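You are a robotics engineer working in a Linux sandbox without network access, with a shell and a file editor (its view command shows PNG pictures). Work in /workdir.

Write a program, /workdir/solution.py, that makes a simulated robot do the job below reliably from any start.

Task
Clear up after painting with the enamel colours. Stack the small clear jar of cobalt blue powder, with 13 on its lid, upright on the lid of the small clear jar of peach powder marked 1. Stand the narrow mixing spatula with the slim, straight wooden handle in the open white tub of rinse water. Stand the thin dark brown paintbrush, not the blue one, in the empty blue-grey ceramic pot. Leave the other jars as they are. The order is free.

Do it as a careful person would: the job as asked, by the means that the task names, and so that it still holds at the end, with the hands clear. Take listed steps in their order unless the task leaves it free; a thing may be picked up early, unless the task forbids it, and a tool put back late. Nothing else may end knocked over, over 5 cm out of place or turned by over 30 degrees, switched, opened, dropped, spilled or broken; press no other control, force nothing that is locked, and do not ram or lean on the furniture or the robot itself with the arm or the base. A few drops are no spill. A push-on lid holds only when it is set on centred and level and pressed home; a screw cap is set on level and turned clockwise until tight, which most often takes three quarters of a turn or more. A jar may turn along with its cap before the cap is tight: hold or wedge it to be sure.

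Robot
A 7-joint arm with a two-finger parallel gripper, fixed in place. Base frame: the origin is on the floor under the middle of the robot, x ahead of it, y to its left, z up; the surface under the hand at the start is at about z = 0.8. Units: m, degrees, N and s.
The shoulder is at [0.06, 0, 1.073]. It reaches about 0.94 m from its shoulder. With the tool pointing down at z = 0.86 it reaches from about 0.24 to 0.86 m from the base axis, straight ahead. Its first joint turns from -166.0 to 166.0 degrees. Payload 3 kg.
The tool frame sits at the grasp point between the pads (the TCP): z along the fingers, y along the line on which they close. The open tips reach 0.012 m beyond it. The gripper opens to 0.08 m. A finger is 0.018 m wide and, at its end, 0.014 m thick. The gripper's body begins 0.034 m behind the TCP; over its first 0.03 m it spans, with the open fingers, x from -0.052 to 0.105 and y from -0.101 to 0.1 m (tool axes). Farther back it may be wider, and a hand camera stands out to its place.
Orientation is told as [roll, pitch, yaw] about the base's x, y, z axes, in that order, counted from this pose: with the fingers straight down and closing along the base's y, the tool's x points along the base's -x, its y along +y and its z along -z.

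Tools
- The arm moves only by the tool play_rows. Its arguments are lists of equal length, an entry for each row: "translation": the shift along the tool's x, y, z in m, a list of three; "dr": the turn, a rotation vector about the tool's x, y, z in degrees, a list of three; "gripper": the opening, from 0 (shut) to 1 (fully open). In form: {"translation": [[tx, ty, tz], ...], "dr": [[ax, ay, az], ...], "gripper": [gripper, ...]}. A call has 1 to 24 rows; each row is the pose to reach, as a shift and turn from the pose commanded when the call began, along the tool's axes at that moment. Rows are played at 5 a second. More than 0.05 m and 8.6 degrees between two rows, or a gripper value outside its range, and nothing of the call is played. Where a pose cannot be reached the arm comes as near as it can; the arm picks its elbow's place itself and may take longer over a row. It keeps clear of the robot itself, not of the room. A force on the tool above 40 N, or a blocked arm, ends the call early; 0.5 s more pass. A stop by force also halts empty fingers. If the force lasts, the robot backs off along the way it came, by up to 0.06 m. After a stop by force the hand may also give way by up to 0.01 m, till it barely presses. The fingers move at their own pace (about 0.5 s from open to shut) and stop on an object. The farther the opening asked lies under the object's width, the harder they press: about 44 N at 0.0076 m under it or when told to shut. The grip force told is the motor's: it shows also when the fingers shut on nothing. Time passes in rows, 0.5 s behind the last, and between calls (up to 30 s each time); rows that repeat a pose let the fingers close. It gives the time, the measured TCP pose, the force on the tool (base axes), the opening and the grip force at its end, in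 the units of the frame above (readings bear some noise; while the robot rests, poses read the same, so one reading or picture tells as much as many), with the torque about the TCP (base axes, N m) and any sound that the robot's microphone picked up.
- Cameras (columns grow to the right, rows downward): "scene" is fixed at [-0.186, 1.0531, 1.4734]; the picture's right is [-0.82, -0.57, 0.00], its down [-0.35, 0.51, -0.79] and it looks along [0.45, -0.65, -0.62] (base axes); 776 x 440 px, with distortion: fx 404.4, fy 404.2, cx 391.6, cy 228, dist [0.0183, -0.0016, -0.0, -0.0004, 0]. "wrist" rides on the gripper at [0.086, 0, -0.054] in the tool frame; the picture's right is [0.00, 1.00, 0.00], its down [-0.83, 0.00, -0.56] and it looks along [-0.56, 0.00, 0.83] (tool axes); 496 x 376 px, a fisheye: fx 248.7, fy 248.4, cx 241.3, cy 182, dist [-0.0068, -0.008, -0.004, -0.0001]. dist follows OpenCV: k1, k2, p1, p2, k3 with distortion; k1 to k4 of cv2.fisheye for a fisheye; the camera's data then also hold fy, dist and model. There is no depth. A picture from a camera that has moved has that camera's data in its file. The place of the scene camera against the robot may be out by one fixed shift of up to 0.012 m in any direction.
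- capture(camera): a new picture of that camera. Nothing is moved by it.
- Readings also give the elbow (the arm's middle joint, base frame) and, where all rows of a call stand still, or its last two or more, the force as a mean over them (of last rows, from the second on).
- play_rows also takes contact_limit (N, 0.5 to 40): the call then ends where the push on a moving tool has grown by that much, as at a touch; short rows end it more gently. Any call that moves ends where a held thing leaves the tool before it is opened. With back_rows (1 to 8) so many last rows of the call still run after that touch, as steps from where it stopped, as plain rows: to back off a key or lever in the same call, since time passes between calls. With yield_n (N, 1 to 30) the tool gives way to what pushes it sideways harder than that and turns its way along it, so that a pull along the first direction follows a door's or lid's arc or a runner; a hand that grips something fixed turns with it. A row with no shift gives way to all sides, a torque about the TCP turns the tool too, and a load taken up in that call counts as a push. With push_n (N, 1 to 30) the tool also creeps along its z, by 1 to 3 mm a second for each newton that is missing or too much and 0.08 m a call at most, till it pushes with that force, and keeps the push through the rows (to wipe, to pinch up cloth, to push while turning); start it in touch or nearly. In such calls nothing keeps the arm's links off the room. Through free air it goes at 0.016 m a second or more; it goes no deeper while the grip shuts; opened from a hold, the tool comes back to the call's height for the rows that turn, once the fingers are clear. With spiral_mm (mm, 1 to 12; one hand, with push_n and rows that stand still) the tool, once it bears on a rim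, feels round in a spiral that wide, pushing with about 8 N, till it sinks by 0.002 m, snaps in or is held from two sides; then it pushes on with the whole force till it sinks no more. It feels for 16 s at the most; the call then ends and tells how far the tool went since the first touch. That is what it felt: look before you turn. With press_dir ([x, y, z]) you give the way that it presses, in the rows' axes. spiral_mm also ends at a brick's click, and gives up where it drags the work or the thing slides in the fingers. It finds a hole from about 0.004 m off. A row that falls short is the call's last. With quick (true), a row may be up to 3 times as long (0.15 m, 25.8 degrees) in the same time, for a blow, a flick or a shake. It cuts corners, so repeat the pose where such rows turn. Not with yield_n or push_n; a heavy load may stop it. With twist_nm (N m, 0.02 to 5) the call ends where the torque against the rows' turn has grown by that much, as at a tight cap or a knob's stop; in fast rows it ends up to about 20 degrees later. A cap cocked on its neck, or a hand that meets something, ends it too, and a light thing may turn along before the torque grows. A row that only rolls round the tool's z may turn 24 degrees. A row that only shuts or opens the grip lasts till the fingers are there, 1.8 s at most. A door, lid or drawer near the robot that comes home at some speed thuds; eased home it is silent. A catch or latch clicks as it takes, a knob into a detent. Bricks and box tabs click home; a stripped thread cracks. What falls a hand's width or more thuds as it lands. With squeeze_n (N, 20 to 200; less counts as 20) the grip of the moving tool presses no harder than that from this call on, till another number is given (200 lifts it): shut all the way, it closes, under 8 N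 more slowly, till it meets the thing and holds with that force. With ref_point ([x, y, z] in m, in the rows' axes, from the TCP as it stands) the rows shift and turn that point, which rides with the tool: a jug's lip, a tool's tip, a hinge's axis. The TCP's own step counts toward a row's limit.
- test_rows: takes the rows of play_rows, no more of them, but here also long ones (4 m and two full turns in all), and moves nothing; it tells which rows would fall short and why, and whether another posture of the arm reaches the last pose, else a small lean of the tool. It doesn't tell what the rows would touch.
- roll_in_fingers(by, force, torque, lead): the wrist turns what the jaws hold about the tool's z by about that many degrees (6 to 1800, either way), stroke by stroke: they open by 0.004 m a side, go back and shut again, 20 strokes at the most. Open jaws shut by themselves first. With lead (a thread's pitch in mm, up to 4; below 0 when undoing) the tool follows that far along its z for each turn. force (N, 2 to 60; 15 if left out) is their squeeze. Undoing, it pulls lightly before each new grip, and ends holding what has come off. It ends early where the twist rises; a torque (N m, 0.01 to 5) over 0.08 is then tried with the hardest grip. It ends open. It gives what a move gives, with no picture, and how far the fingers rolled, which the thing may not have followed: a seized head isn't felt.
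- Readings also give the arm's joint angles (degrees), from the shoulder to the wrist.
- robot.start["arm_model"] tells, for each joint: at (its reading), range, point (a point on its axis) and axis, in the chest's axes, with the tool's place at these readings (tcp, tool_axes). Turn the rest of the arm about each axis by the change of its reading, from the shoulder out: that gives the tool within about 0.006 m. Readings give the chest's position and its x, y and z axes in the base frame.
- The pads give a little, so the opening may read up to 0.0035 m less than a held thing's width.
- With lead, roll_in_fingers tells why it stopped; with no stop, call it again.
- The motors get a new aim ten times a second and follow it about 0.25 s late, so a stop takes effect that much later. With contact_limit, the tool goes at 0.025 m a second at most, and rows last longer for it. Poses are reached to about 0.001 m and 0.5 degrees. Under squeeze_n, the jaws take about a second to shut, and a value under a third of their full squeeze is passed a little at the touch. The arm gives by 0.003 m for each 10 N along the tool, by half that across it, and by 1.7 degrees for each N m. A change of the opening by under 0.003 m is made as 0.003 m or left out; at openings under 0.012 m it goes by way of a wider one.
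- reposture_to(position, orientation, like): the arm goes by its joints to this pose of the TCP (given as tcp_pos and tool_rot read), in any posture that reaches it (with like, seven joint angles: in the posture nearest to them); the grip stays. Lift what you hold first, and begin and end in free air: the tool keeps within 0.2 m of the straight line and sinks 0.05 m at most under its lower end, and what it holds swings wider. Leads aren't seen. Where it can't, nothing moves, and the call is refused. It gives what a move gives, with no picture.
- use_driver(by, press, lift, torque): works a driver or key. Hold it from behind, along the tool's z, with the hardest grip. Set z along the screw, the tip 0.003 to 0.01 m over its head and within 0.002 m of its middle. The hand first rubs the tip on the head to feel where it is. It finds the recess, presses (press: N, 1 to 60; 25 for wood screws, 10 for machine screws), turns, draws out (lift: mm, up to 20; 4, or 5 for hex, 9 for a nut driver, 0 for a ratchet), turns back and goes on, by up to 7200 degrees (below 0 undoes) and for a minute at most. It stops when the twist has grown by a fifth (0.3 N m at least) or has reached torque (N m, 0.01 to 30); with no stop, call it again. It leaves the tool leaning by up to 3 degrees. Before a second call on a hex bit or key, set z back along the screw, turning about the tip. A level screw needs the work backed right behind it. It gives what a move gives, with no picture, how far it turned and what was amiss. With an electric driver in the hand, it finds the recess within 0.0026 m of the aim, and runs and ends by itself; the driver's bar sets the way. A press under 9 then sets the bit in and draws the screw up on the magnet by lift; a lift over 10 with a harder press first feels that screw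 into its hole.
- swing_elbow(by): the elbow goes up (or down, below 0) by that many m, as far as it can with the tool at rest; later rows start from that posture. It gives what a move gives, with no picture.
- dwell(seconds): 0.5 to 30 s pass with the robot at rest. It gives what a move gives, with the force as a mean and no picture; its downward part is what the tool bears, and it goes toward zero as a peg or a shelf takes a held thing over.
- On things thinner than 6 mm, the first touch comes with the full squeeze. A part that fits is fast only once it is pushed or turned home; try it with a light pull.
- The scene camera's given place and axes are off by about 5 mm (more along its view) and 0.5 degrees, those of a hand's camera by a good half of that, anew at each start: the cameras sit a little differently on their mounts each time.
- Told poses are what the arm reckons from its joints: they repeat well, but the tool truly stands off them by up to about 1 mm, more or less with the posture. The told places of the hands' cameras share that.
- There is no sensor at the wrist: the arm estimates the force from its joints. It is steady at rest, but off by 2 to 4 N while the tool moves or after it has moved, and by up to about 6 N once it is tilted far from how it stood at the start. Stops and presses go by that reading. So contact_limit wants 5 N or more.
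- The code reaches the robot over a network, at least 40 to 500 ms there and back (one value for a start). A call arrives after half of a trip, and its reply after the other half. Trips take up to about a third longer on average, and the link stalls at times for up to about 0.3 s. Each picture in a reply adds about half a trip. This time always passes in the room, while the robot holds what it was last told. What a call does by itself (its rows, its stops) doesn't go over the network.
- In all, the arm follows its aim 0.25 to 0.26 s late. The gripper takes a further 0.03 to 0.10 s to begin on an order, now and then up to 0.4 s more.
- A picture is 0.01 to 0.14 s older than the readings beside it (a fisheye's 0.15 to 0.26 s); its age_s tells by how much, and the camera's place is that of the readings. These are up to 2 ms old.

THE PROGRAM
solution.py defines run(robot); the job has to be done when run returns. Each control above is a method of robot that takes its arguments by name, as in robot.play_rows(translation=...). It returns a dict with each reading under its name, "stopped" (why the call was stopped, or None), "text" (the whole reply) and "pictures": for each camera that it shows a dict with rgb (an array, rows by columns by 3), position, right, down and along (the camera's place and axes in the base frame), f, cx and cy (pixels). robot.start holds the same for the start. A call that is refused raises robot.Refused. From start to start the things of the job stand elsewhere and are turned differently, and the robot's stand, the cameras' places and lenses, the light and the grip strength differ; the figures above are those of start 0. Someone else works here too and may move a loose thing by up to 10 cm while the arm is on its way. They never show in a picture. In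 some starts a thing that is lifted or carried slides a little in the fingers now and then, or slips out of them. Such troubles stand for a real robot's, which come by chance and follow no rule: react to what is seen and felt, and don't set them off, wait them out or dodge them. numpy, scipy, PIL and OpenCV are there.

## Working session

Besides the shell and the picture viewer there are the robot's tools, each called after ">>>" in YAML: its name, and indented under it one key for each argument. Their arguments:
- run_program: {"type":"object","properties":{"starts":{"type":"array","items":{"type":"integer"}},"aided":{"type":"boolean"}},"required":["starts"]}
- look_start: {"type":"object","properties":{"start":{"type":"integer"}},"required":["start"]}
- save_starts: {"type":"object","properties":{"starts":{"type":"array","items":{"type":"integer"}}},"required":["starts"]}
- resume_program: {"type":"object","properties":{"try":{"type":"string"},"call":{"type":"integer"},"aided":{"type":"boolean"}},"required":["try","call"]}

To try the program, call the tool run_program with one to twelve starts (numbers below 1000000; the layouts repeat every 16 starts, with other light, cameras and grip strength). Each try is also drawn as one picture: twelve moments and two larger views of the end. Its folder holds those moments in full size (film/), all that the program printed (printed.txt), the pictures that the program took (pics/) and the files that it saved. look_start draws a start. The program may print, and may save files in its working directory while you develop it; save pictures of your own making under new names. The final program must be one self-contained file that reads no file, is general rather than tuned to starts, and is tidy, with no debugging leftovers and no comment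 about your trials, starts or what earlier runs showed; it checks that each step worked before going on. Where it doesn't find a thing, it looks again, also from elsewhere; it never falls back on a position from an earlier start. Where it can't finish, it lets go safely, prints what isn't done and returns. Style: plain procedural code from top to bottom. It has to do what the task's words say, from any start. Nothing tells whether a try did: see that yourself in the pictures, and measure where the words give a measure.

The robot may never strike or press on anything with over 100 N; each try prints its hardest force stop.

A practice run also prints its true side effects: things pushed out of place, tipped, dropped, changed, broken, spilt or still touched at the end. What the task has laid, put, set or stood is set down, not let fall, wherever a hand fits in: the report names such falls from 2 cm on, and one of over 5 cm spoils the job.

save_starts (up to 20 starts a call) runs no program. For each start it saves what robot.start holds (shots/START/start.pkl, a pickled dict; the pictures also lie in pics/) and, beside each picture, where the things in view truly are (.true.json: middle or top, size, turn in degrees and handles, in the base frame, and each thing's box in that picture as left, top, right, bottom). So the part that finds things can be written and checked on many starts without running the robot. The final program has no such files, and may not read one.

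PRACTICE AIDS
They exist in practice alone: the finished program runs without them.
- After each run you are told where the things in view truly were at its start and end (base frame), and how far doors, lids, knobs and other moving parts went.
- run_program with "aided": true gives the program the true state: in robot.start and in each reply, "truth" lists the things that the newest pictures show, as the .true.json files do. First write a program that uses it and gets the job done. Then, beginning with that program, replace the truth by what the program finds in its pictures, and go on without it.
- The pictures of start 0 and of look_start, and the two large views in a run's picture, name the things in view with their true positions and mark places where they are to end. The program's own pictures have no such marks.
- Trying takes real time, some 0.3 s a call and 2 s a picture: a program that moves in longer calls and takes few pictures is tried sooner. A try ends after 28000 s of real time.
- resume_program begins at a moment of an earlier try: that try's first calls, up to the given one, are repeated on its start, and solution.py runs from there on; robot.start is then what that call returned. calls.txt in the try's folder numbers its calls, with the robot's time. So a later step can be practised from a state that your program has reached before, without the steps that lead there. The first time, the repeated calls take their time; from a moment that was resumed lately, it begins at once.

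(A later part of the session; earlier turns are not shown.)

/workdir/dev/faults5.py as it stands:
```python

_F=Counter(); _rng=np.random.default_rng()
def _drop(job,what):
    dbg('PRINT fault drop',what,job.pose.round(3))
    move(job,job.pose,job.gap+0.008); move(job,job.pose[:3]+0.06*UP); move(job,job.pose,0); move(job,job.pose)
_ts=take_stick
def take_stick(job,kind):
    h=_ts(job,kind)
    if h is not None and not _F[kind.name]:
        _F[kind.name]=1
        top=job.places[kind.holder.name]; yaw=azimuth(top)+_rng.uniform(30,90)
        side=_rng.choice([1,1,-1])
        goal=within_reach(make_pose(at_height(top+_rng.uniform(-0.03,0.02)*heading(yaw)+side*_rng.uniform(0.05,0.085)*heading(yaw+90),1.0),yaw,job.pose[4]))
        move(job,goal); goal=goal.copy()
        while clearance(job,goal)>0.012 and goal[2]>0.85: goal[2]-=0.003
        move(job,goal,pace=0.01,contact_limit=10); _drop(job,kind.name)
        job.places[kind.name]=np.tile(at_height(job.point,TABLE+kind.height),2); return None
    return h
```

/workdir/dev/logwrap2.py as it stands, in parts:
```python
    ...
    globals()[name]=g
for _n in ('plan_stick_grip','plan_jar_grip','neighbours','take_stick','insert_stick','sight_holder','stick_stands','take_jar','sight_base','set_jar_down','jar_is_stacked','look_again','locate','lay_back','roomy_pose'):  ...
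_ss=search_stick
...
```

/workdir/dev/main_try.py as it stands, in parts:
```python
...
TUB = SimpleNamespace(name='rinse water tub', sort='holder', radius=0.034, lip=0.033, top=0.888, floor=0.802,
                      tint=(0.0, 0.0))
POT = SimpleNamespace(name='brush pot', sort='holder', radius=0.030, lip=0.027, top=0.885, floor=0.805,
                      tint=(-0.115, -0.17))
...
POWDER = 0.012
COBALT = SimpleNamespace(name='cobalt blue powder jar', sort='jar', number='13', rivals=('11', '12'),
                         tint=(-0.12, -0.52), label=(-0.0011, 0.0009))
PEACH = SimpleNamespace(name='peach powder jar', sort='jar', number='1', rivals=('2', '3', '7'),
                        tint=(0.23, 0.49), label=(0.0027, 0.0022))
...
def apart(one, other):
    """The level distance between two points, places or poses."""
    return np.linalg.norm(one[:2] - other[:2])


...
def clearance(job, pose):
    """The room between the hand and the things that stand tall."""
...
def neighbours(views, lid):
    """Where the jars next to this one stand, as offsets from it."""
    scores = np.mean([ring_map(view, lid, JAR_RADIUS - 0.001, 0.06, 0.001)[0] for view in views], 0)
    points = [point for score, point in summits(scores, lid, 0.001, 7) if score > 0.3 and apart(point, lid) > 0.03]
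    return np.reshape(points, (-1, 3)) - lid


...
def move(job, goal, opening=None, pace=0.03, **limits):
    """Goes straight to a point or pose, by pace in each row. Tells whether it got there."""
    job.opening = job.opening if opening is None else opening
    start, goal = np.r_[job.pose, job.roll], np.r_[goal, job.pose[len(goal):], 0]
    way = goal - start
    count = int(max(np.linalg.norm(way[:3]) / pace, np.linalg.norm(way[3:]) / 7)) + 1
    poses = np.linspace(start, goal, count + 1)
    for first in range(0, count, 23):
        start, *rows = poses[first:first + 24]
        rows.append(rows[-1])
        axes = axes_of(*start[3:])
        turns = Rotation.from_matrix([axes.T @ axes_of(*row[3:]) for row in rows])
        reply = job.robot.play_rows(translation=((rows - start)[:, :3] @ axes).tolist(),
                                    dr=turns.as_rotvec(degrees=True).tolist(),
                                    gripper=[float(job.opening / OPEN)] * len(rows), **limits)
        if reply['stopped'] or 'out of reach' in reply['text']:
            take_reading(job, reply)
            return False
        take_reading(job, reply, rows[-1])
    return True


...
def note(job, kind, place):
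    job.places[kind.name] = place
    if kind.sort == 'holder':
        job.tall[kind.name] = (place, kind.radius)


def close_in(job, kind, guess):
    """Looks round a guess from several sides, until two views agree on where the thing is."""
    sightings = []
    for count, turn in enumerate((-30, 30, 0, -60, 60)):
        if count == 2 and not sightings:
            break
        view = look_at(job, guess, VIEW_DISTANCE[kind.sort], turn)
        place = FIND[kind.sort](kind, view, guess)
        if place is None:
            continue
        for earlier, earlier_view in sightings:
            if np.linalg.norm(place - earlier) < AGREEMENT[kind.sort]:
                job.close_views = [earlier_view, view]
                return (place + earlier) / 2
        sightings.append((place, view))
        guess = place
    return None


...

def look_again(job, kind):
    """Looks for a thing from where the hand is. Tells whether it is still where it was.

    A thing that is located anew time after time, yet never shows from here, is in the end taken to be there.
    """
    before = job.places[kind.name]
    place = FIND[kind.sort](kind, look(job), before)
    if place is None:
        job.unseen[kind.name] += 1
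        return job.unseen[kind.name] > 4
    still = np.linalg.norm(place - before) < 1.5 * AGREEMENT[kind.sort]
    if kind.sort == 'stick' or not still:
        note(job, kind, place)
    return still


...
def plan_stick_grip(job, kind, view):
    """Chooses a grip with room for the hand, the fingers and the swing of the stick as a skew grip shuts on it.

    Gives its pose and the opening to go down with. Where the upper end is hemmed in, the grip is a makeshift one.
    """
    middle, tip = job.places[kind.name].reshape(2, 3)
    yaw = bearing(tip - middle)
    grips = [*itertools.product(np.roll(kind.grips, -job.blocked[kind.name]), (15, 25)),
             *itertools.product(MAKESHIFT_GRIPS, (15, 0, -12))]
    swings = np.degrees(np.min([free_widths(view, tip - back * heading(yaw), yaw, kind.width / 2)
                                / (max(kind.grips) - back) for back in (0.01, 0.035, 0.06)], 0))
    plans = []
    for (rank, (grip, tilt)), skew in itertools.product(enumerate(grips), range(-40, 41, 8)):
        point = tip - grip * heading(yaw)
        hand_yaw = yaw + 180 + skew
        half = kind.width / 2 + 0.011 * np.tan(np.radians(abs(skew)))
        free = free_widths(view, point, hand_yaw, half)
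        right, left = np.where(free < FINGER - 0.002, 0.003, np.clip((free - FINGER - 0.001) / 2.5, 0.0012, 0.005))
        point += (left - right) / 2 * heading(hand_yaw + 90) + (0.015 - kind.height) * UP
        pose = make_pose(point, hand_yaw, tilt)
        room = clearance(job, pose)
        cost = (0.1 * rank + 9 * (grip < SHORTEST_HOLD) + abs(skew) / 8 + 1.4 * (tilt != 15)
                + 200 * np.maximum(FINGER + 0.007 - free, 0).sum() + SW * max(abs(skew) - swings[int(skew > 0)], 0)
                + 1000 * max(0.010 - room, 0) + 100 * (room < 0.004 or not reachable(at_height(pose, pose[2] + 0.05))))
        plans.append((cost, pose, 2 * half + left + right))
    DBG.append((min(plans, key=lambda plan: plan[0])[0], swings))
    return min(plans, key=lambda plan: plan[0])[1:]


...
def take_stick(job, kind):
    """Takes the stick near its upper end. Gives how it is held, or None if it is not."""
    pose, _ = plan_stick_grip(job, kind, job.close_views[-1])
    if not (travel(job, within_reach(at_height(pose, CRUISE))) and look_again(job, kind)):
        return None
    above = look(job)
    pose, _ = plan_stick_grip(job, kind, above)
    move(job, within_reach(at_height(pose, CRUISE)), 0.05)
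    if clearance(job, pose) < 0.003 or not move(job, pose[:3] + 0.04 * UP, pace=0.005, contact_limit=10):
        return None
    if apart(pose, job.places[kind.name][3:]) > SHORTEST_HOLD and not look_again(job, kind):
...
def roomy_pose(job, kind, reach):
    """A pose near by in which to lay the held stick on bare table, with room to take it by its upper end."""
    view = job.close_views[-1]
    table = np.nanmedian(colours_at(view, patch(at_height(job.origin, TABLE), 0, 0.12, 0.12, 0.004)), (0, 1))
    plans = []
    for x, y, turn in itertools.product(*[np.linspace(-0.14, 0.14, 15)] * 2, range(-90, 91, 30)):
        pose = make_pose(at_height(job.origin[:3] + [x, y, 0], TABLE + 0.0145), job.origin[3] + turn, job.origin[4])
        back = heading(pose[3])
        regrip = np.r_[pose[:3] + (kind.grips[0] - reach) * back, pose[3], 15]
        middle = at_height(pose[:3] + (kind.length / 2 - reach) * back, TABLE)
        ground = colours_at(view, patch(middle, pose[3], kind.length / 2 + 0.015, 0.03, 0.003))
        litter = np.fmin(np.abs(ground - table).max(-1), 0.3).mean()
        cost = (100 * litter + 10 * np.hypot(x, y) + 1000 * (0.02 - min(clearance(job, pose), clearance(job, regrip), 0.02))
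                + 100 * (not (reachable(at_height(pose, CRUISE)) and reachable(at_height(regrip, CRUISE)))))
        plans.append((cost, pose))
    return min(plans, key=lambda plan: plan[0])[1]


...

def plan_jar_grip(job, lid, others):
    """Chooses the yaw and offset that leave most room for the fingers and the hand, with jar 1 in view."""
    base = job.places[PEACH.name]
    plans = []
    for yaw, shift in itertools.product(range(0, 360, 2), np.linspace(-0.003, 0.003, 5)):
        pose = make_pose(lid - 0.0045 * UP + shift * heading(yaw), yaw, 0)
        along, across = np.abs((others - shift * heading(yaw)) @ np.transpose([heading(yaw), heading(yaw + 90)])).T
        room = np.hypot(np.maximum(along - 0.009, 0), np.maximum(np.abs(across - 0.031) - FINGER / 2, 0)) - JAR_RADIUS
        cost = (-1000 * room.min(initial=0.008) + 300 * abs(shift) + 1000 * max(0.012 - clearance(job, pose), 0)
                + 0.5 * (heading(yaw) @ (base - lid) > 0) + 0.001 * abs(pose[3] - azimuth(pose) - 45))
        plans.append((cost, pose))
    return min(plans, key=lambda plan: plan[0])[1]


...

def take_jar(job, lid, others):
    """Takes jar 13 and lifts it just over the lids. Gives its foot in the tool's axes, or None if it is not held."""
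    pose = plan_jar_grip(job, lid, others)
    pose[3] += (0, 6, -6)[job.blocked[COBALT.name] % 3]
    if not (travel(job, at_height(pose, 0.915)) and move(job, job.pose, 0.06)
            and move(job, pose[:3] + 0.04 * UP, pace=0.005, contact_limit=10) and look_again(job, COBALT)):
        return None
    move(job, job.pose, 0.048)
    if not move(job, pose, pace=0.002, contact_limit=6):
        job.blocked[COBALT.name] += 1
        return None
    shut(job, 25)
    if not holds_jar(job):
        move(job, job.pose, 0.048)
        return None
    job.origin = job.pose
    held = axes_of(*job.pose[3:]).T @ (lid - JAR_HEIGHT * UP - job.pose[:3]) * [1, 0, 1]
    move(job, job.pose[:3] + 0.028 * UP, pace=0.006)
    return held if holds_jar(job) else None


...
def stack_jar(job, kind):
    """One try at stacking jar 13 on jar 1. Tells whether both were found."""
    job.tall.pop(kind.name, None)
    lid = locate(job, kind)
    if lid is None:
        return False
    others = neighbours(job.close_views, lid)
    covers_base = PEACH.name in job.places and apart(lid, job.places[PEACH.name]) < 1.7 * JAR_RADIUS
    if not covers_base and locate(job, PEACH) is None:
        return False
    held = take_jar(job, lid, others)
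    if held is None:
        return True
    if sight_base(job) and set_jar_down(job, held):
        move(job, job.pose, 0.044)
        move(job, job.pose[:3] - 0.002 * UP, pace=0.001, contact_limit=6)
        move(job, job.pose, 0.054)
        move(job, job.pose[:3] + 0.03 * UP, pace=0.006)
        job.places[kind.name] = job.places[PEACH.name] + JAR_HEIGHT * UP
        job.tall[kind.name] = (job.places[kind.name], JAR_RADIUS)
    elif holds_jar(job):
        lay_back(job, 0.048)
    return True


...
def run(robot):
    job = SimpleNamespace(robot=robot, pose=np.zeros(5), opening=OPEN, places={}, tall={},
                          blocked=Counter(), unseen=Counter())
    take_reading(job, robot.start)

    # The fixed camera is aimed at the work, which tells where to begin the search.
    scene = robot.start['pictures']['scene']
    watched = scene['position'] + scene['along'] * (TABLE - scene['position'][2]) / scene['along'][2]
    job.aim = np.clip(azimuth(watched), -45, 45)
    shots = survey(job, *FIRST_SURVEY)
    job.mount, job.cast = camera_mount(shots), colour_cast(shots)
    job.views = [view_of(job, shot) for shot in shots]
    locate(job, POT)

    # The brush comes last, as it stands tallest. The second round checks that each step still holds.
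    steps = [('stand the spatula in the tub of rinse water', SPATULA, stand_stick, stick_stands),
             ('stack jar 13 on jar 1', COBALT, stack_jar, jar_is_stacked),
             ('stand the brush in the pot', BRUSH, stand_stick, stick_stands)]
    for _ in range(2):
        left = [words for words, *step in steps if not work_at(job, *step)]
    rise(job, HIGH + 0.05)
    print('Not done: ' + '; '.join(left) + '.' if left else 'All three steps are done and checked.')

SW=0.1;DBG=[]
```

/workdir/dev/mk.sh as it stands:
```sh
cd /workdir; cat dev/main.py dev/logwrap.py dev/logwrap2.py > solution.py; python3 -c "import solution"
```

```bash
cd /workdir; python3 - <<'EOF'
s=open('dev/main_try.py').read().replace('\nSW=0.1;DBG=[]\n','').replace('SW * max','0.4 * max').replace("    DBG.append((min(plans, key=lambda plan: plan[0])[0], swings))\n",'')
def rep(a,b):
    global s
    assert s.count(a)==1,(a,s.count(a)); s=s.replace(a,b)
rep("job.close_views = [earlier_view, view]","job.close_views[kind.name] = [earlier_view, view]")
rep("plan_stick_grip(job, kind, job.close_views[-1])","plan_stick_grip(job, kind, job.close_views[kind.name][-1])")
rep("    view = job.close_views[-1]\n","    view = job.close_views[kind.name][-1]\n")
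rep("places={}, tall={},\n","places={}, close_views={}, tall={},\n")
rep('''def look_again(job, kind):
''','''def mind_holders(job, place):
    """Makes sure of where the holders stand now that might be in the hand's way at this place."""
    for holder in (POT, TUB):
        if holder.name in job.places and apart(job.places[holder.name], place) < 0.3:
            top = close_in(job, holder, job.places[holder.name])
            if top is not None:
                note(job, holder, top)


def look_again(job, kind):
''')
rep('''        return False
    hold = take_stick(job, kind)
''','''        return False
    mind_holders(job, job.places[kind.name])
    hold = take_stick(job, kind)
''')
rep("    others = neighbours(job.close_views, lid)\n","")
rep("    held = take_jar(job, lid, others)\n","    mind_holders(job, (lid + job.places[PEACH.name]) / 2)\n    held = take_jar(job, lid)\n")
rep("def take_jar(job, lid, others):","def take_jar(job, lid):")
rep("    pose = plan_jar_grip(job, lid, others)\n","    pose = plan_jar_grip(job, lid)\n")
rep("def plan_jar_grip(job, lid, others):","def plan_jar_grip(job, lid):")
rep('''    base = job.places[PEACH.name]
    plans = []
''','''    base = job.places[PEACH.name]
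    others = neighbours(job.close_views[COBALT.name], lid)
    plans = []
''')
rep('''        litter = np.fmin(np.abs(ground - table).max(-1), 0.3).mean()
        cost = (100 * litter + 10 * np.hypot(x, y) + 1000 * (0.02 - min(clearance(job, pose), clearance(job, regrip), 0.02))
''','''        litter = np.fmin(np.abs(ground - table).max(-1), 0.3).mean()
        room = min(clearance(job, pose), clearance(job, regrip))
        cost = (100 * litter + 10 * np.hypot(x, y) + 1000 * max(0.02 - room, 0)
''')
open('dev/main.py','w').write(s)
EOF
awk 'length>120' dev/main.py; sed -i "s/'lay_back','roomy_pose')/'lay_back','roomy_pose','mind_holders')/" dev/logwrap2.py
cat dev/main.py dev/faults5.py dev/logwrap.py dev/logwrap2.py > solution.py; python3 -c "import solution"
for s in 101 131 92 147; do echo "== $s"; grep -n "fault drop\|>> take_stick\|>> roomy\|>> lay_back\|MOVED\|REFUSED" runs/027_start$s/log.txt | cut -c1-150 | sed 's/mixing //;s/ powder jar//g' ; done
```

```text
== 101
132:PRINT fault drop spatula [ 0.642 -0.077  0.892 75.607 15.2  ]
134:      MOVED spatula [0.63, -0.121, 0.881] -104.0 -> [0.632, -0.122, 0.804] -100.0 0
138:    >> take_stick ['spatula'] None
203:    >> take_stick ['spatula'] [24.8     0.1188]
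234:      MOVED spatula [0.724, -0.089, 0.868] -129.0 -> [0.723, -0.089, 0.858] -127.0 55
397:PRINT fault drop fine brush [  0.535   0.549   0.889 133.818  14.9  ]
399:      MOVED fine brush [0.561, 0.523, 0.877] 133.0 -> [0.561, 0.523, 0.803] 133.0 9
403:    >> take_stick ['fine brush'] None
443:    >> take_stick ['fine brush'] None
476:      MOVED fine brush [0.561, 0.523, 0.803] 133.0 -> [0.561, 0.429, 0.803] 137.0 45
481:    >> take_stick ['fine brush'] None
543:    >> take_stick ['fine brush'] [14.8     0.1111]
574:      MOVED fine brush [0.452, 0.526, 0.895] 111.0 -> [0.45, 0.537, 0.883] 110.0 65
== 131
129:PRINT fault drop spatula [ 6.4900e-01 -4.4000e-02  8.9200e-01  4.6891e+01  1.5000e+01]
131:      MOVED spatula [0.611, -0.084, 0.881] -133.0 -> [0.611, -0.084, 0.804] -133.0 0
135:    >> take_stick ['spatula'] None
189:    >> take_stick ['spatula'] [15.1     0.0535]
190:    >> roomy_pose ['spatula'] [ 5.764e-01 -4.030e-02  8.145e-01  7.640e+01  1.510e+01]
201:    >> lay_back [] None
248:    >> take_stick ['spatula'] None
295:    >> take_stick ['spatula'] None
342:    >> take_stick ['spatula'] None
392:      MOVED grey [0.56, 0.032, 0.809] -89.0 -> [0.566, 0.031, 0.816] -94.0 27
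398:      MOVED grey [0.566, 0.031, 0.816] -94.0 -> [0.555, 0.026, 0.809] -72.0 0
406:    >> take_stick ['spatula'] None
468:    >> take_stick ['spatula'] None
530:    >> take_stick ['spatula'] None
592:    >> take_stick ['spatula'] None
658:    >> take_stick ['spatula'] [14.9     0.1296]
689:      MOVED spatula [0.732, -0.078, 0.868] -127.0 -> [0.733, -0.077, 0.858] -126.0 56
851:PRINT fault drop fine brush [  0.303   0.4     0.889 141.577  15.   ]
853:      MOVED fine brush [0.329, 0.378, 0.876] 141.0 -> [0.329, 0.379, 0.803] 141.0 9
857:    >> take_stick ['fine brush'] None
920:    >> take_stick ['fine brush'] [24.9     0.1496]
951:      MOVED fine brush [0.352, 0.455, 0.893] 116.0 -> [0.344, 0.468, 0.883] 119.0 62
== 92
129:PRINT fault drop spatula [6.7600e-01 7.0000e-03 8.9200e-01 8.9059e+01 1.5000e+01]
131:      MOVED spatula [0.675, -0.053, 0.877] -91.0 -> [0.674, -0.053, 0.804] -91.0 0
135:    >> take_stick ['spatula'] None
194:    >> take_stick ['spatula'] None
233:    >> take_stick ['spatula'] None
271:    >> take_stick ['spatula'] None
315:      MOVED spatula [0.669, -0.056, 0.804] -99.0 -> [0.666, -0.056, 0.804] -101.0 0
316:      MOVED color chart [0.703, -0.148, 0.801] None -> [0.698, -0.147, 0.801] None None
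317:      MOVED diamond stencil [0.802, -0.139, 0.801] -88.0 -> [0.799, -0.139, 0.801] -88.0 0
320:      MOVED color chart [0.698, -0.147, 0.801] None -> [0.702, -0.148, 0.801] None None
321:      MOVED diamond stencil [0.799, -0.139, 0.801] -88.0 -> [0.802, -0.14, 0.801] -88.0 0
330:    >> take_stick ['spatula'] [15.      0.0404]
331:    >> roomy_pose ['spatula'] [ 0.743  -0.071   0.8145 50.7775 15.    ]
342:    >> lay_back [] None
407:    >> take_stick ['spatula'] [15.      0.1134]
443:      MOVED spatula [0.598, 0.029, 0.867] -117.0 -> [0.6, 0.033, 0.858] -117.0 56
604:PRINT fault drop fine brush [  0.489   0.541   0.889 108.061  15.1  ]
606:      MOVED fine brush [0.5, 0.506, 0.876] 108.0 -> [0.498, 0.506, 0.803] 109.0 27
610:    >> take_stick ['fine brush'] None
667:    >> take_stick ['fine brush'] [14.8002  0.0532]
668:    >> roomy_pose ['fine brush'] [ 0.5526  0.4266  0.8145 79.2766 14.8002]
679:    >> lay_back [] None
742:    >> take_stick ['fine brush'] [15.      0.1214]
773:      MOVED fine brush [0.411, 0.551, 0.894] 116.0 -> [0.409, 0.561, 0.883] 114.0 60
== 147
98:      MOVED spatula [0.338, 0.337, 0.804] 178.0 -> [0.427, 0.345, 0.804] 177.0 0
103:    >> take_stick ['spatula'] None
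170:PRINT fault drop spatula [ 6.720e-01 -2.300e-02  8.920e-01  3.611e+01  1.510e+01]
172:      MOVED spatula [0.642, -0.045, 0.875] -144.0 -> [0.646, -0.058, 0.804] -128.0 0
176:    >> take_stick ['spatula'] None
218:    >> take_stick ['spatula'] None
263:    >> take_stick ['spatula'] None
308:    >> take_stick ['spatula'] None
358:      MOVED paint palette [0.746, 0.018, 0.806] -88.0 -> [0.749, 0.018, 0.806] -88.0 0
366:      MOVED paint palette [0.749, 0.018, 0.806] -88.0 -> [0.752, 0.017, 0.806] -87.0 0
367:    >> take_stick ['spatula'] None
431:    >> take_stick ['spatula'] [25.2     0.1098]
462:      MOVED spatula [0.733, -0.078, 0.868] -126.0 -> [0.733, -0.076, 0.858] -126.0 56
623:PRINT fault drop fine brush [ 0.437  0.434  0.889 93.328 14.9  ]
625:      MOVED fine brush [0.44, 0.398, 0.877] 93.0 -> [0.438, 0.398, 0.803] 94.0 45
629:    >> take_stick ['fine brush'] None
687:    >> take_stick ['fine brush'] [24.9     0.1486]
723:      MOVED fine brush [0.351, 0.455, 0.893] 114.0 -> [0.345, 0.468, 0.883] 115.0 96
```

>>> run_program:
  starts: [134,96,100,101]
  aided: true

```text
start 134: the program ran to its end; ended at 820 s after 459 calls; force stops 0; side effects: none; picture: runs/028_start134/film.png
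truly, at the start (base frame, m): jar lid middle [0.533, 0.307, 0.815], turned -90.0 degrees; mixing spatula middle [0.437, 0.349, 0.804], turned -119.0 degrees; rinse water tub middle [0.646, -0.007, 0.844], turned -6.0 degrees; fine brush middle [0.585, 0.486, 0.803], turned -63.0 degrees; brush pot middle [0.408, 0.483, 0.842], turned -4.0 degrees; sky blue paint pot lid middle [0.415, -0.072, 0.827], turned -90.0 degrees; leaf green paint pot lid middle [0.415, -0.016, 0.827], turned -90.0 degrees; scale tare key middle [0.501, -0.198, 0.815], slid to -0.0 (shut 0.0, open 0.002); sky blue paint pot middle [0.415, -0.072, 0.815], turned -90.0 degrees; blue mixing dish middle [0.525, -0.075, 0.81], turned -90.0 degrees; leaf green paint pot middle [0.415, -0.016, 0.815], turned -90.0 degrees; pocket scale middle [0.455, -0.23, 0.809], turned -90.0 degrees; red paint pot lid middle [0.415, 0.04, 0.827], turned -90.0 degrees; white mixing dish middle [0.55, -0.01, 0.81], turned -90.0 degrees; scale power key middle [0.501, -0.262, 0.815], slid to -0.0 (shut 0.0, open 0.002); red paint pot middle [0.415, 0.04, 0.815], turned -90.0 degrees
truly, at the end (base frame, m): cobalt blue powder jar middle [0.533, 0.307, 0.829], turned -90.0 degrees; jar lid middle [0.533, 0.307, 0.815], turned -90.0 degrees; mixing spatula middle [0.652, -0.002, 0.858], turned -121.0 degrees; rinse water tub middle [0.648, -0.007, 0.844], turned -6.0 degrees; fine brush middle [0.4, 0.504, 0.883], turned 113.0 degrees; brush pot middle [0.408, 0.483, 0.842], turned -4.0 degrees; clear flux jar lid middle [0.54, 0.615, 0.839], turned -90.0 degrees; jar lid middle [0.533, 0.307, 0.834], turned -90.0 degrees; clear flux jar middle [0.54, 0.615, 0.821], turned -90.0 degrees; peach powder jar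 middle [0.533, 0.307, 0.809], turned -90.0 degrees; eraser middle [0.615, 0.562, 0.805], turned -28.0 degrees; jar lid middle [0.571, 0.306, 0.815], turned -90.0 degrees; jar lid middle [0.531, 0.267, 0.815], turned -90.0 degrees; steel burnisher middle [0.432, 0.699, 0.808], turned -80.0 degrees; yellow powder jar middle [0.531, 0.267, 0.809], turned -90.0 degrees; powder spoon middle [0.4, 0.201, 0.803], turned -86.0 degrees
truly, parts that move: scale tare key slides from 0 (shut) to 2 (open) mm: -0 at the start, -0 to -0 on the way, -0 at the end; scale power key slides from 0 (shut) to 2 (open) mm: -0 at the start, -0 to -0 on the way, -0 at the end; timer start key slides from 0 (shut) to 2 (open) mm: -0 at the start, -0 to -0 on the way, -0 at the end
All three steps are done and checked.

start 96: the program ran to its end; ended at 797 s after 419 calls; force stops 0; side effects: none; picture: runs/028_start96/film.png
truly, at the start (base frame, m): cobalt blue powder jar middle [0.282, 0.653, 0.809], turned -45.0 degrees; jar lid middle [0.23, 0.594, 0.815], turned -45.0 degrees; mixing spatula middle [0.191, 0.4, 0.804], turned -47.0 degrees; rinse water tub middle [0.535, 0.469, 0.844], turned -35.0 degrees; fine brush middle [0.14, 0.757, 0.803], turned -18.0 degrees; brush pot middle [0.147, 0.58, 0.842], turned -42.0 degrees; red paint pot lid middle [0.336, 0.322, 0.827], turned -45.0 degrees; powder spoon middle [0.211, 0.425, 0.803], turned -41.0 degrees; red paint pot middle [0.336, 0.322, 0.815], turned -45.0 degrees; leaf green paint pot lid middle [0.375, 0.282, 0.827], turned -45.0 degrees; jar lid middle [0.361, 0.456, 0.815], turned -45.0 degrees; jar lid middle [0.312, 0.51, 0.815], turned -45.0 degrees; leaf green paint pot middle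 [0.375, 0.282, 0.815], turned -45.0 degrees; jar lid middle [0.345, 0.491, 0.815], turned -45.0 degrees; jar lid middle [0.284, 0.537, 0.815], turned -45.0 degrees; pink powder jar middle [0.361, 0.456, 0.809], turned -45.0 degrees
truly, at the end (base frame, m): cobalt blue powder jar middle [0.23, 0.594, 0.829], turned -85.0 degrees; jar lid middle [0.23, 0.594, 0.815], turned -45.0 degrees; mixing spatula middle [0.536, 0.476, 0.858], turned -85.0 degrees; rinse water tub middle [0.535, 0.469, 0.844], turned -35.0 degrees; fine brush middle [0.13, 0.595, 0.883], turned 140.0 degrees; brush pot middle [0.147, 0.58, 0.842], turned -42.0 degrees; jar lid middle [0.23, 0.594, 0.834], turned -85.0 degrees; jar lid middle [0.257, 0.565, 0.815], turned -45.0 degrees; jar lid middle [0.258, 0.621, 0.815], turned -45.0 degrees; peach powder jar middle [0.23, 0.594, 0.809], turned -45.0 degrees; jar lid middle [0.284, 0.593, 0.815], turned -45.0 degrees; yellow powder jar middle [0.257, 0.565, 0.809], turned -45.0 degrees; jar lid middle [0.284, 0.537, 0.815], turned -45.0 degrees; olive green powder jar middle [0.258, 0.621, 0.809], turned -45.0 degrees; leaf green powder jar middle [0.284, 0.593, 0.809], turned -45.0 degrees; powder spoon middle [0.211, 0.425, 0.803], turned -41.0 degrees
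truly, parts that move: timer dial turns from 0 (shut) to 300 (open) degrees: 0 at the start, 0 to 0 on the way, 0 at the end; timer start key slides from 0 (shut) to 2 (open) mm: -0 at the start, -0 to -0 on the way, -0 at the end; scale power key slides from 0 (shut) to 2 (open) mm: -0 at the start, -0 to -0 on the way, -0 at the end; scale tare key slides from 0 (shut) to 2 (open) mm: -0 at the start, -0 to -0 on the way, -0 at the end
All three steps are done and checked.

start 100: the program ran to its end; ended at 746 s after 385 calls; force stops 0; side effects: none; picture: runs/028_start100/film.png
truly, at the start (base frame, m): cobalt blue powder jar middle [0.611, 0.362, 0.809], turned -90.0 degrees; jar lid middle [0.533, 0.357, 0.815], turned -90.0 degrees; mixing spatula middle [0.428, 0.436, 0.804], turned -173.0 degrees; rinse water tub middle [0.761, 0.019, 0.844], turned 77.0 degrees; fine brush middle [0.585, 0.536, 0.803], turned -63.0 degrees; brush pot middle [0.434, 0.526, 0.842], turned 120.0 degrees; powder spoon middle [0.4, 0.251, 0.803], turned -86.0 degrees
truly, at the end (base frame, m): cobalt blue powder jar middle [0.533, 0.357, 0.829], turned -90.0 degrees; jar lid middle [0.533, 0.357, 0.815], turned -90.0 degrees; mixing spatula middle [0.76, 0.027, 0.858], turned -117.0 degrees; rinse water tub middle [0.757, 0.021, 0.844], turned 77.0 degrees; fine brush middle [0.424, 0.545, 0.883], turned 114.0 degrees; brush pot middle [0.434, 0.526, 0.842], turned 120.0 degrees; clear flux jar lid middle [0.54, 0.665, 0.839], turned -90.0 degrees; jar lid middle [0.533, 0.357, 0.834], turned -90.0 degrees; clear flux jar middle [0.54, 0.665, 0.821], turned -90.0 degrees; jar lid middle [0.571, 0.356, 0.815], turned -90.0 degrees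; eraser middle [0.615, 0.612, 0.805], turned -28.0 degrees; jar lid middle [0.531, 0.317, 0.815], turned -90.0 degrees; olive green powder jar middle [0.571, 0.356, 0.809], turned -90.0 degrees; jar lid middle [0.57, 0.318, 0.815], turned -90.0 degrees; graphite box lid middle [0.678, 0.535, 0.809], turned -96.0 degrees; powder spoon middle [0.4, 0.251, 0.803], turned -86.0 degrees
truly, parts that move: timer dial turns from 0 (shut) to 300 (open) degrees: 0 at the start, 0 to 0 on the way, 0 at the end; timer start key slides from 0 (shut) to 2 (open) mm: -0 at the start, -0 to -0 on the way, -0 at the end; scale power key slides from 0 (shut) to 2 (open) mm: -0 at the start, -0 to -0 on the way, -0 at the end; scale tare key slides from 0 (shut) to 2 (open) mm: -0 at the start, -0 to -0 on the way, -0 at the end; pencil tin lid turns from 0 (shut) to 110 (open) degrees: -0 at the start, -0 to -0 on the way, -0 at the end; pipette bulb slides from 0 (shut) to 3 (open) mm: -0 at the start, -0 to -0 on the way, -0 at the end
All three steps are done and checked.

start 101: the program ran to its end; ended at 702 s after 376 calls; force stops 0; side effects: none; picture: runs/028_start101/film.png
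truly, at the start (base frame, m): jar lid middle [0.583, 0.257, 0.815], turned -90.0 degrees; mixing spatula middle [0.41, 0.202, 0.804], turned 99.0 degrees; rinse water tub middle [0.72, -0.095, 0.844], turned -90.0 degrees; fine brush middle [0.635, 0.436, 0.803], turned -63.0 degrees; brush pot middle [0.457, 0.516, 0.842], turned 177.0 degrees; powder spoon middle [0.45, 0.151, 0.803], turned -86.0 degrees; peach powder jar middle [0.583, 0.257, 0.809], turned -90.0 degrees; jar lid middle [0.581, 0.217, 0.815], turned -90.0 degrees; jar lid middle [0.621, 0.257, 0.815], turned -90.0 degrees; yellow powder jar middle [0.581, 0.217, 0.809], turned -90.0 degrees; jar lid middle [0.581, 0.179, 0.815], turned -90.0 degrees; jar lid middle [0.62, 0.218, 0.815], turned -90.0 degrees; clear flux jar lid middle [0.59, 0.565, 0.839], turned -90.0 degrees; orange powder jar middle [0.581, 0.179, 0.809], turned -90.0 degrees; jar lid middle [0.661, 0.262, 0.815], turned -90.0 degrees; jar lid middle [0.581, 0.14, 0.815], turned -90.0 degrees
truly, at the end (base frame, m): cobalt blue powder jar middle [0.583, 0.256, 0.829], turned -90.0 degrees; jar lid middle [0.583, 0.257, 0.815], turned -90.0 degrees; mixing spatula middle [0.724, -0.089, 0.858], turned -128.0 degrees; rinse water tub middle [0.72, -0.095, 0.844], turned -90.0 degrees; fine brush middle [0.45, 0.537, 0.883], turned 110.0 degrees; brush pot middle [0.457, 0.516, 0.842], turned 177.0 degrees; clear flux jar lid middle [0.59, 0.565, 0.839], turned -90.0 degrees; clear flux jar middle [0.59, 0.565, 0.821], turned -90.0 degrees; steel burnisher middle [0.482, 0.649, 0.808], turned -80.0 degrees; eraser middle [0.665, 0.512, 0.805], turned -28.0 degrees; red enamel sifter middle [0.589, 0.688, 0.815], turned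 145.0 degrees; blank white disc middle [0.675, 0.585, 0.801], turned -90.0 degrees; sprayer button middle [0.75, 0.725, 0.966], slid to -0.0 (shut 0.0, open 0.004); jar lid middle [0.583, 0.256, 0.834], turned -90.0 degrees; graphite box lid middle [0.728, 0.435, 0.809], turned -96.0 degrees; leaf disc middle [0.705, 0.622, 0.801], turned -50.0 degrees
truly, parts that move: scale tare key slides from 0 (shut) to 2 (open) mm: -0 at the start, -0 to -0 on the way, -0 at the end; scale power key slides from 0 (shut) to 2 (open) mm: -0 at the start, -0 to -0 on the way, -0 at the end; sprayer button slides from 0 (shut) to 4 (open) mm: -0 at the start, -0 to -0 on the way, -0 at the end; timer start key slides from 0 (shut) to 2 (open) mm: -0 at the start, -0 to -0 on the way, -0 at the end; timer dial turns from 0 (shut) to 300 (open) degrees: 0 at the start, 0 to 0 on the way, 0 at the end
All three steps are done and checked.
```

```bash
cd /workdir; cp dev/main.py dev/main_v5.py; for s in 134 96 100 101; do echo "== $s"; grep -n "fault drop\|>> take_stick\|>> roomy\|>> lay_back\|MOVED\|REFUSED\|look_again.*False" runs/028_start$s/log.txt | cut -c1-150 | sed 's/mixing //;s/ powder jar//g' ; done
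```

```text
== 134
136:PRINT fault drop spatula [ 5.8900e-01 -9.0000e-03  8.9200e-01  7.5099e+01  1.5100e+01]
138:      MOVED spatula [0.581, -0.039, 0.881] -105.0 -> [0.582, -0.039, 0.804] -105.0 0
142:    >> take_stick ['spatula'] None
209:    >> take_stick ['spatula'] [0.     0.0481]
210:    >> roomy_pose ['spatula'] [ 5.359000e-01 -1.491000e-01  8.145000e-01  1.647216e+02  0.000000e+00]
220:    >> lay_back [] None
299:    >> take_stick ['spatula'] [15.2     0.1135]
330:      MOVED spatula [0.649, -0.005, 0.867] -121.0 -> [0.652, -0.002, 0.858] -121.0 56
517:PRINT fault drop fine brush [  0.355   0.437   0.889 115.866  15.   ]
519:      MOVED fine brush [0.371, 0.406, 0.877] 116.0 -> [0.368, 0.407, 0.803] 116.0 27
523:    >> take_stick ['fine brush'] None
589:    >> take_stick ['fine brush'] [15.2     0.0453]
590:    >> roomy_pose ['fine brush'] [ 0.3703  0.2821  0.8145 85.9262 15.2   ]
601:    >> lay_back [] None
675:      MOVED fine brush [0.373, 0.331, 0.828] 86.0 -> [0.374, 0.344, 0.803] 86.0 27
676:    >> take_stick ['fine brush'] None
746:    >> take_stick ['fine brush'] None
815:    >> take_stick ['fine brush'] [15.      0.1214]
851:      MOVED fine brush [0.403, 0.495, 0.894] 115.0 -> [0.4, 0.504, 0.883] 113.0 59
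== 96
111:      MOVED spatula [0.191, 0.4, 0.804] -47.0 -> [0.163, 0.413, 0.804] -47.0 0
115:    >> look_again ['spatula'] False
116:    >> take_stick ['spatula'] None
199:PRINT fault drop spatula [  0.46    0.428   0.892 107.568  15.   ]
201:      MOVED spatula [0.471, 0.392, 0.882] -72.0 -> [0.491, 0.42, 0.805] -14.0 90
205:    >> take_stick ['spatula'] None
274:    >> take_stick ['spatula'] [15.      0.1292]
315:      MOVED spatula [0.535, 0.47, 0.868] -76.0 -> [0.536, 0.476, 0.858] -85.0 124
494:PRINT fault drop fine brush [1.230e-01 5.260e-01 8.890e-01 1.444e+02 1.500e+01]
496:      MOVED fine brush [0.152, 0.505, 0.878] 145.0 -> [0.153, 0.505, 0.803] 144.0 9
500:    >> take_stick ['fine brush'] None
566:    >> take_stick ['fine brush'] [15.1     0.0302]
567:    >> roomy_pose ['fine brush'] [  0.3474   0.4091   0.8145 144.      15.1   ]
578:    >> lay_back [] None
667:      MOVED fine brush [0.294, 0.447, 0.828] 144.0 -> [0.264, 0.468, 0.803] 144.0 27
668:    >> take_stick ['fine brush'] None
756:    >> take_stick ['fine brush'] [15.      0.1316]
787:      MOVED fine brush [0.137, 0.587, 0.895] 140.0 -> [0.13, 0.595, 0.883] 140.0 60
== 100
136:PRINT fault drop spatula [ 7.99e-01 -9.00e-03  9.02e-01  5.52e+01  1.51e+01]
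138:      MOVED spatula [0.772, -0.047, 0.892] -125.0 -> [0.772, -0.047, 0.804] -125.0 0
139:      MOVED rinse water tub [0.761, 0.019, 0.844] 77.0 -> [0.757, 0.021, 0.844] 77.0 0
143:    >> take_stick ['spatula'] None
197:      MOVED color chart [0.752, -0.148, 0.8] None -> [0.757, -0.151, 0.8] None None
198:      MOVED diamond stencil [0.852, -0.14, 0.801] -88.0 -> [0.855, -0.142, 0.801] -88.0 0
204:      MOVED spatula [0.772, -0.048, 0.804] -125.0 -> [0.77, -0.046, 0.804] -127.0 0
205:      MOVED color chart [0.757, -0.151, 0.8] None -> [0.752, -0.148, 0.8] None None
206:      MOVED diamond stencil [0.855, -0.142, 0.801] -88.0 -> [0.852, -0.14, 0.801] -88.0 0
209:      MOVED color chart [0.752, -0.148, 0.8] None -> [0.755, -0.151, 0.8] None None
210:      MOVED diamond stencil [0.852, -0.14, 0.801] -88.0 -> [0.856, -0.142, 0.801] -88.0 0
219:    >> take_stick ['spatula'] [-12.       0.0497]
220:    >> roomy_pose ['spatula'] [  0.6344  -0.2122   0.8145  24.9633 -12.    ]
223:      MOVED spatula [0.772, -0.047, 0.969] -125.0 -> [0.68, -0.174, 0.804] -151.0 0
230:      MOVED spatula [0.681, -0.174, 0.804] -151.0 -> [0.679, -0.172, 0.804] -159.0 3
231:    >> lay_back [] None
307:    >> take_stick ['spatula'] [15.2     0.1137]
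343:      MOVED spatula [0.758, 0.022, 0.866] -118.0 -> [0.76, 0.027, 0.858] -117.0 56
526:PRINT fault drop fine brush [  0.408   0.474   0.889 133.808  15.   ]
528:      MOVED fine brush [0.433, 0.447, 0.878] 134.0 -> [0.434, 0.447, 0.803] 134.0 9
532:    >> take_stick ['fine brush'] None
576:      MOVED fine brush [0.434, 0.447, 0.803] 134.0 -> [0.406, 0.375, 0.803] 159.0 45
598:    >> take_stick ['fine brush'] None
675:    >> take_stick ['fine brush'] [15.      0.1315]
706:      MOVED fine brush [0.429, 0.536, 0.894] 114.0 -> [0.424, 0.545, 0.883] 114.0 70
== 101
133:PRINT fault drop spatula [ 0.67  -0.055  0.892 26.098 15.1  ]
135:      MOVED spatula [0.62, -0.079, 0.881] -154.0 -> [0.626, -0.116, 0.804] -119.0 180
139:    >> take_stick ['spatula'] None
205:    >> take_stick ['spatula'] [-11.8     0.078]
206:    >> roomy_pose ['spatula'] [  0.6273  -0.2581   0.8145  90.5796 -11.8   ]
217:    >> lay_back [] None
293:    >> take_stick ['spatula'] [15.      0.1138]
324:      MOVED spatula [0.724, -0.092, 0.868] -128.0 -> [0.724, -0.089, 0.858] -128.0 125
499:PRINT fault drop fine brush [  0.399   0.499   0.889 113.787  15.   ]
501:      MOVED fine brush [0.414, 0.465, 0.876] 114.0 -> [0.414, 0.465, 0.803] 114.0 9
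505:    >> take_stick ['fine brush'] None
571:    >> take_stick ['fine brush'] [15.      0.0304]
572:    >> roomy_pose ['fine brush'] [  0.5209   0.3045   0.8145 113.4     15.    ]
584:    >> lay_back [] None
661:    >> take_stick ['fine brush'] [15.1     0.1315]
692:      MOVED fine brush [0.453, 0.525, 0.894] 111.0 -> [0.45, 0.537, 0.883] 110.0 58
```

```bash
cd /workdir; for r in "131 202 345" "92 136 272" "147 177 368"; do set -- $r; echo "== $1"; sed -n "$2,$3p" runs/027_start$1/log.txt | grep "FIND mix\|look_again\|plan_stick\|!!\|>> take_stick" | cut -c1-140 | sed 's/mixing //;s/array//' | grep -v "^      FIND.*err \[.*\]$" ; done
```

```text
== 131
    >> plan_stick_grip ['spatula'] (([5.96285221e-01, 3.37755485e-02, 8.15000000e-01, 7.57733969e+01,
   pic 32 stand_stick:826/take_stick:1018/take_stick:702/look_again:656
    >> look_again ['spatula'] True
    >> plan_stick_grip ['spatula'] (([5.93211013e-01, 1.78436676e-02, 8.15000000e-01, 7.56941792e+01,
   pic 34 stand_stick:826/take_stick:1018/take_stick:709/look_again:656
    >> look_again ['spatula'] True
    >> plan_stick_grip ['spatula'] (([5.93104007e-01, 1.74206715e-02, 8.15000000e-01, 7.55576104e+01,
   !! stopped in row 15: the force on the tool changed by as much as was asked; the commanded pose now lies on the row's line, as far along 
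    >> take_stick ['spatula'] None
    >> plan_stick_grip ['spatula'] (([5.93660057e-01, 2.60000246e-02, 8.15000000e-01, 7.57289066e+01,
   pic 39 stand_stick:826/take_stick:1018/take_stick:702/look_again:656
    >> look_again ['spatula'] True
    >> plan_stick_grip ['spatula'] (([5.97317206e-01, 3.33662324e-02, 8.15000000e-01, 7.57603279e+01,
   pic 41 stand_stick:826/take_stick:1018/take_stick:709/look_again:656
    >> look_again ['spatula'] True
    >> plan_stick_grip ['spatula'] (([5.96828886e-01, 3.34670561e-02, 8.15000000e-01, 7.56310061e+01,
   !! stopped in row 16: the force on the tool changed by as much as was asked; the commanded pose now lies on the row's line, as far along 
    >> take_stick ['spatula'] None
    >> plan_stick_grip ['spatula'] (([5.96202707e-01, 3.36025227e-02, 8.15000000e-01, 7.57689418e+01,
   pic 46 stand_stick:826/take_stick:1018/take_stick:702/look_again:656
    >> look_again ['spatula'] True
    >> plan_stick_grip ['spatula'] (([5.97475509e-01, 3.35041018e-02, 8.15000000e-01, 7.56155927e+01,
   pic 48 stand_stick:826/take_stick:1018/take_stick:709/look_again:656
    >> look_again ['spatula'] True
    >> plan_stick_grip ['spatula'] (([5.91242990e-01, 1.08677498e-02, 8.15000000e-01, 7.56299312e+01,
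   !! stopped in row 16: the force on the tool changed by as much as was asked; the commanded pose now lies on the row's line, as far along 
    >> take_stick ['spatula'] None
== 92
    >> plan_stick_grip ['spatula'] (([ 6.73767731e-01, -8.67794320e-02,  8.15000000e-01,  8.93653016e+01,
   pic 26 stand_stick:826/take_stick:1018/take_stick:702/look_again:656
    >> look_again ['spatula'] True
    >> plan_stick_grip ['spatula'] (([ 6.74990915e-01, -7.50123327e-02,  8.15000000e-01,  8.92481507e+01,
    >> plan_stick_grip ['spatula'] (([ 6.74990915e-01, -7.50123327e-02,  8.15000000e-01,  8.92481507e+01,
   !! stopped in row 12: the force on the tool changed by as much as was asked; the commanded pose now lies on the row's line, as far along 
   !! stopped in row 5: the held thing left the tool; the commanded pose is now the measured one ['stopped in row 5: the held thing left the
    >> take_stick ['spatula'] None
    >> plan_stick_grip ['spatula'] (([ 0.66164348, -0.09003532,  0.815     , 80.84021267, 15.        ]), np.float64(0.016))
   pic 32 stand_stick:826/take_stick:1018/take_stick:702/look_again:656
    >> look_again ['spatula'] True
    >> plan_stick_grip ['spatula'] (([ 6.77496672e-01, -2.77617670e-03,  8.15000000e-01,  4.07712476e+01,
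   pic 34 stand_stick:826/take_stick:1018/take_stick:709/look_again:656
    >> look_again ['spatula'] True
    >> plan_stick_grip ['spatula'] (([ 0.66208882, -0.09000258,  0.815     , 80.77000686, 15.        ]), np.float64(0.016))
    >> take_stick ['spatula'] None
    >> plan_stick_grip ['spatula'] (([ 0.6618609 , -0.08998132,  0.815     , 80.91022053, 15.        ]), np.float64(0.016))
   pic 39 stand_stick:826/take_stick:1018/take_stick:702/look_again:656
    >> look_again ['spatula'] True
    >> plan_stick_grip ['spatula'] (([ 6.77580906e-01, -2.84355684e-03,  8.15000000e-01,  4.06126251e+01,
   pic 41 stand_stick:826/take_stick:1018/take_stick:709/look_again:656
    >> look_again ['spatula'] True
    >> plan_stick_grip ['spatula'] (([ 0.66200507, -0.09002381,  0.815     , 80.79421166, 15.        ]), np.float64(0.016))
    >> take_stick ['spatula'] None
== 147
    >> plan_stick_grip ['spatula'] (([ 6.77629503e-01, -1.44136130e-02,  8.15000000e-01,  7.58446479e+01,
   pic 33 stand_stick:826/take_stick:1018/take_stick:702/look_again:656
    >> look_again ['spatula'] True
    >> plan_stick_grip ['spatula'] (([ 6.79084943e-01, -1.52386333e-02,  8.15000000e-01,  7.58386472e+01,
   pic 35 stand_stick:826/take_stick:1018/take_stick:709/look_again:656
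    >> look_again ['spatula'] True
    >> plan_stick_grip ['spatula'] (([ 6.78865543e-01, -1.47725622e-02,  8.15000000e-01,  7.58734048e+01,
   !! stopped in row 19: the force on the tool changed by as much as was asked; the commanded pose now lies on the row's line, as far along 
    >> take_stick ['spatula'] None
    >> plan_stick_grip ['spatula'] (([ 6.77731735e-01, -1.46403440e-02,  8.15000000e-01,  7.57224304e+01,
   pic 40 stand_stick:826/take_stick:1018/take_stick:702/look_again:656
    >> look_again ['spatula'] True
    >> plan_stick_grip ['spatula'] (([ 6.79270210e-01, -1.49071895e-02,  8.15000000e-01,  7.58217947e+01,
   pic 42 stand_stick:826/take_stick:1018/take_stick:709/look_again:656
    >> look_again ['spatula'] True
    >> plan_stick_grip ['spatula'] (([ 6.78961780e-01, -1.52489333e-02,  8.15000000e-01,  7.58453958e+01,
   !! stopped in row 18: the force on the tool changed by as much as was asked; the commanded pose now lies on the row's line, as far along 
    >> take_stick ['spatula'] None
    >> plan_stick_grip ['spatula'] (([ 6.77741841e-01, -1.43515371e-02,  8.15000000e-01,  7.57716250e+01,
   pic 47 stand_stick:826/take_stick:1018/take_stick:702/look_again:656
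    >> look_again ['spatula'] True
    >> plan_stick_grip ['spatula'] (([ 6.79104193e-01, -1.51626505e-02,  8.15000000e-01,  7.57883417e+01,
   pic 49 stand_stick:826/take_stick:1018/take_stick:709/look_again:656
    >> look_again ['spatula'] True
    >> plan_stick_grip ['spatula'] (([ 6.78995409e-01, -1.47616586e-02,  8.15000000e-01,  7.58184021e+01,
   !! stopped in row 19: the force on the tool changed by as much as was asked; the commanded pose now lies on the row's line, as far along 
    >> take_stick ['spatula'] None
    >> plan_stick_grip ['spatula'] (([ 6.66886391e-01, -2.71676769e-02,  8.15000000e-01,  8.39879204e+01,
   pic 54 stand_stick:826/take_stick:1018/take_stick:702/look_again:656
    >> look_again ['spatula'] True
    >> plan_stick_grip ['spatula'] (([ 6.79093152e-01, -1.52983921e-02,  8.15000000e-01,  7.57023298e+01,
   pic 56 stand_stick:826/take_stick:1018/take_stick:709/look_again:656
    >> look_again ['spatula'] True
    >> plan_stick_grip ['spatula'] (([ 6.78927592e-01, -1.49807843e-02,  8.15000000e-01,  7.58502527e+01,
   !! stopped in row 18: the force on the tool changed by as much as was asked; the commanded pose now lies on the row's line, as far along 
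    >> take_stick ['spatula'] None
```

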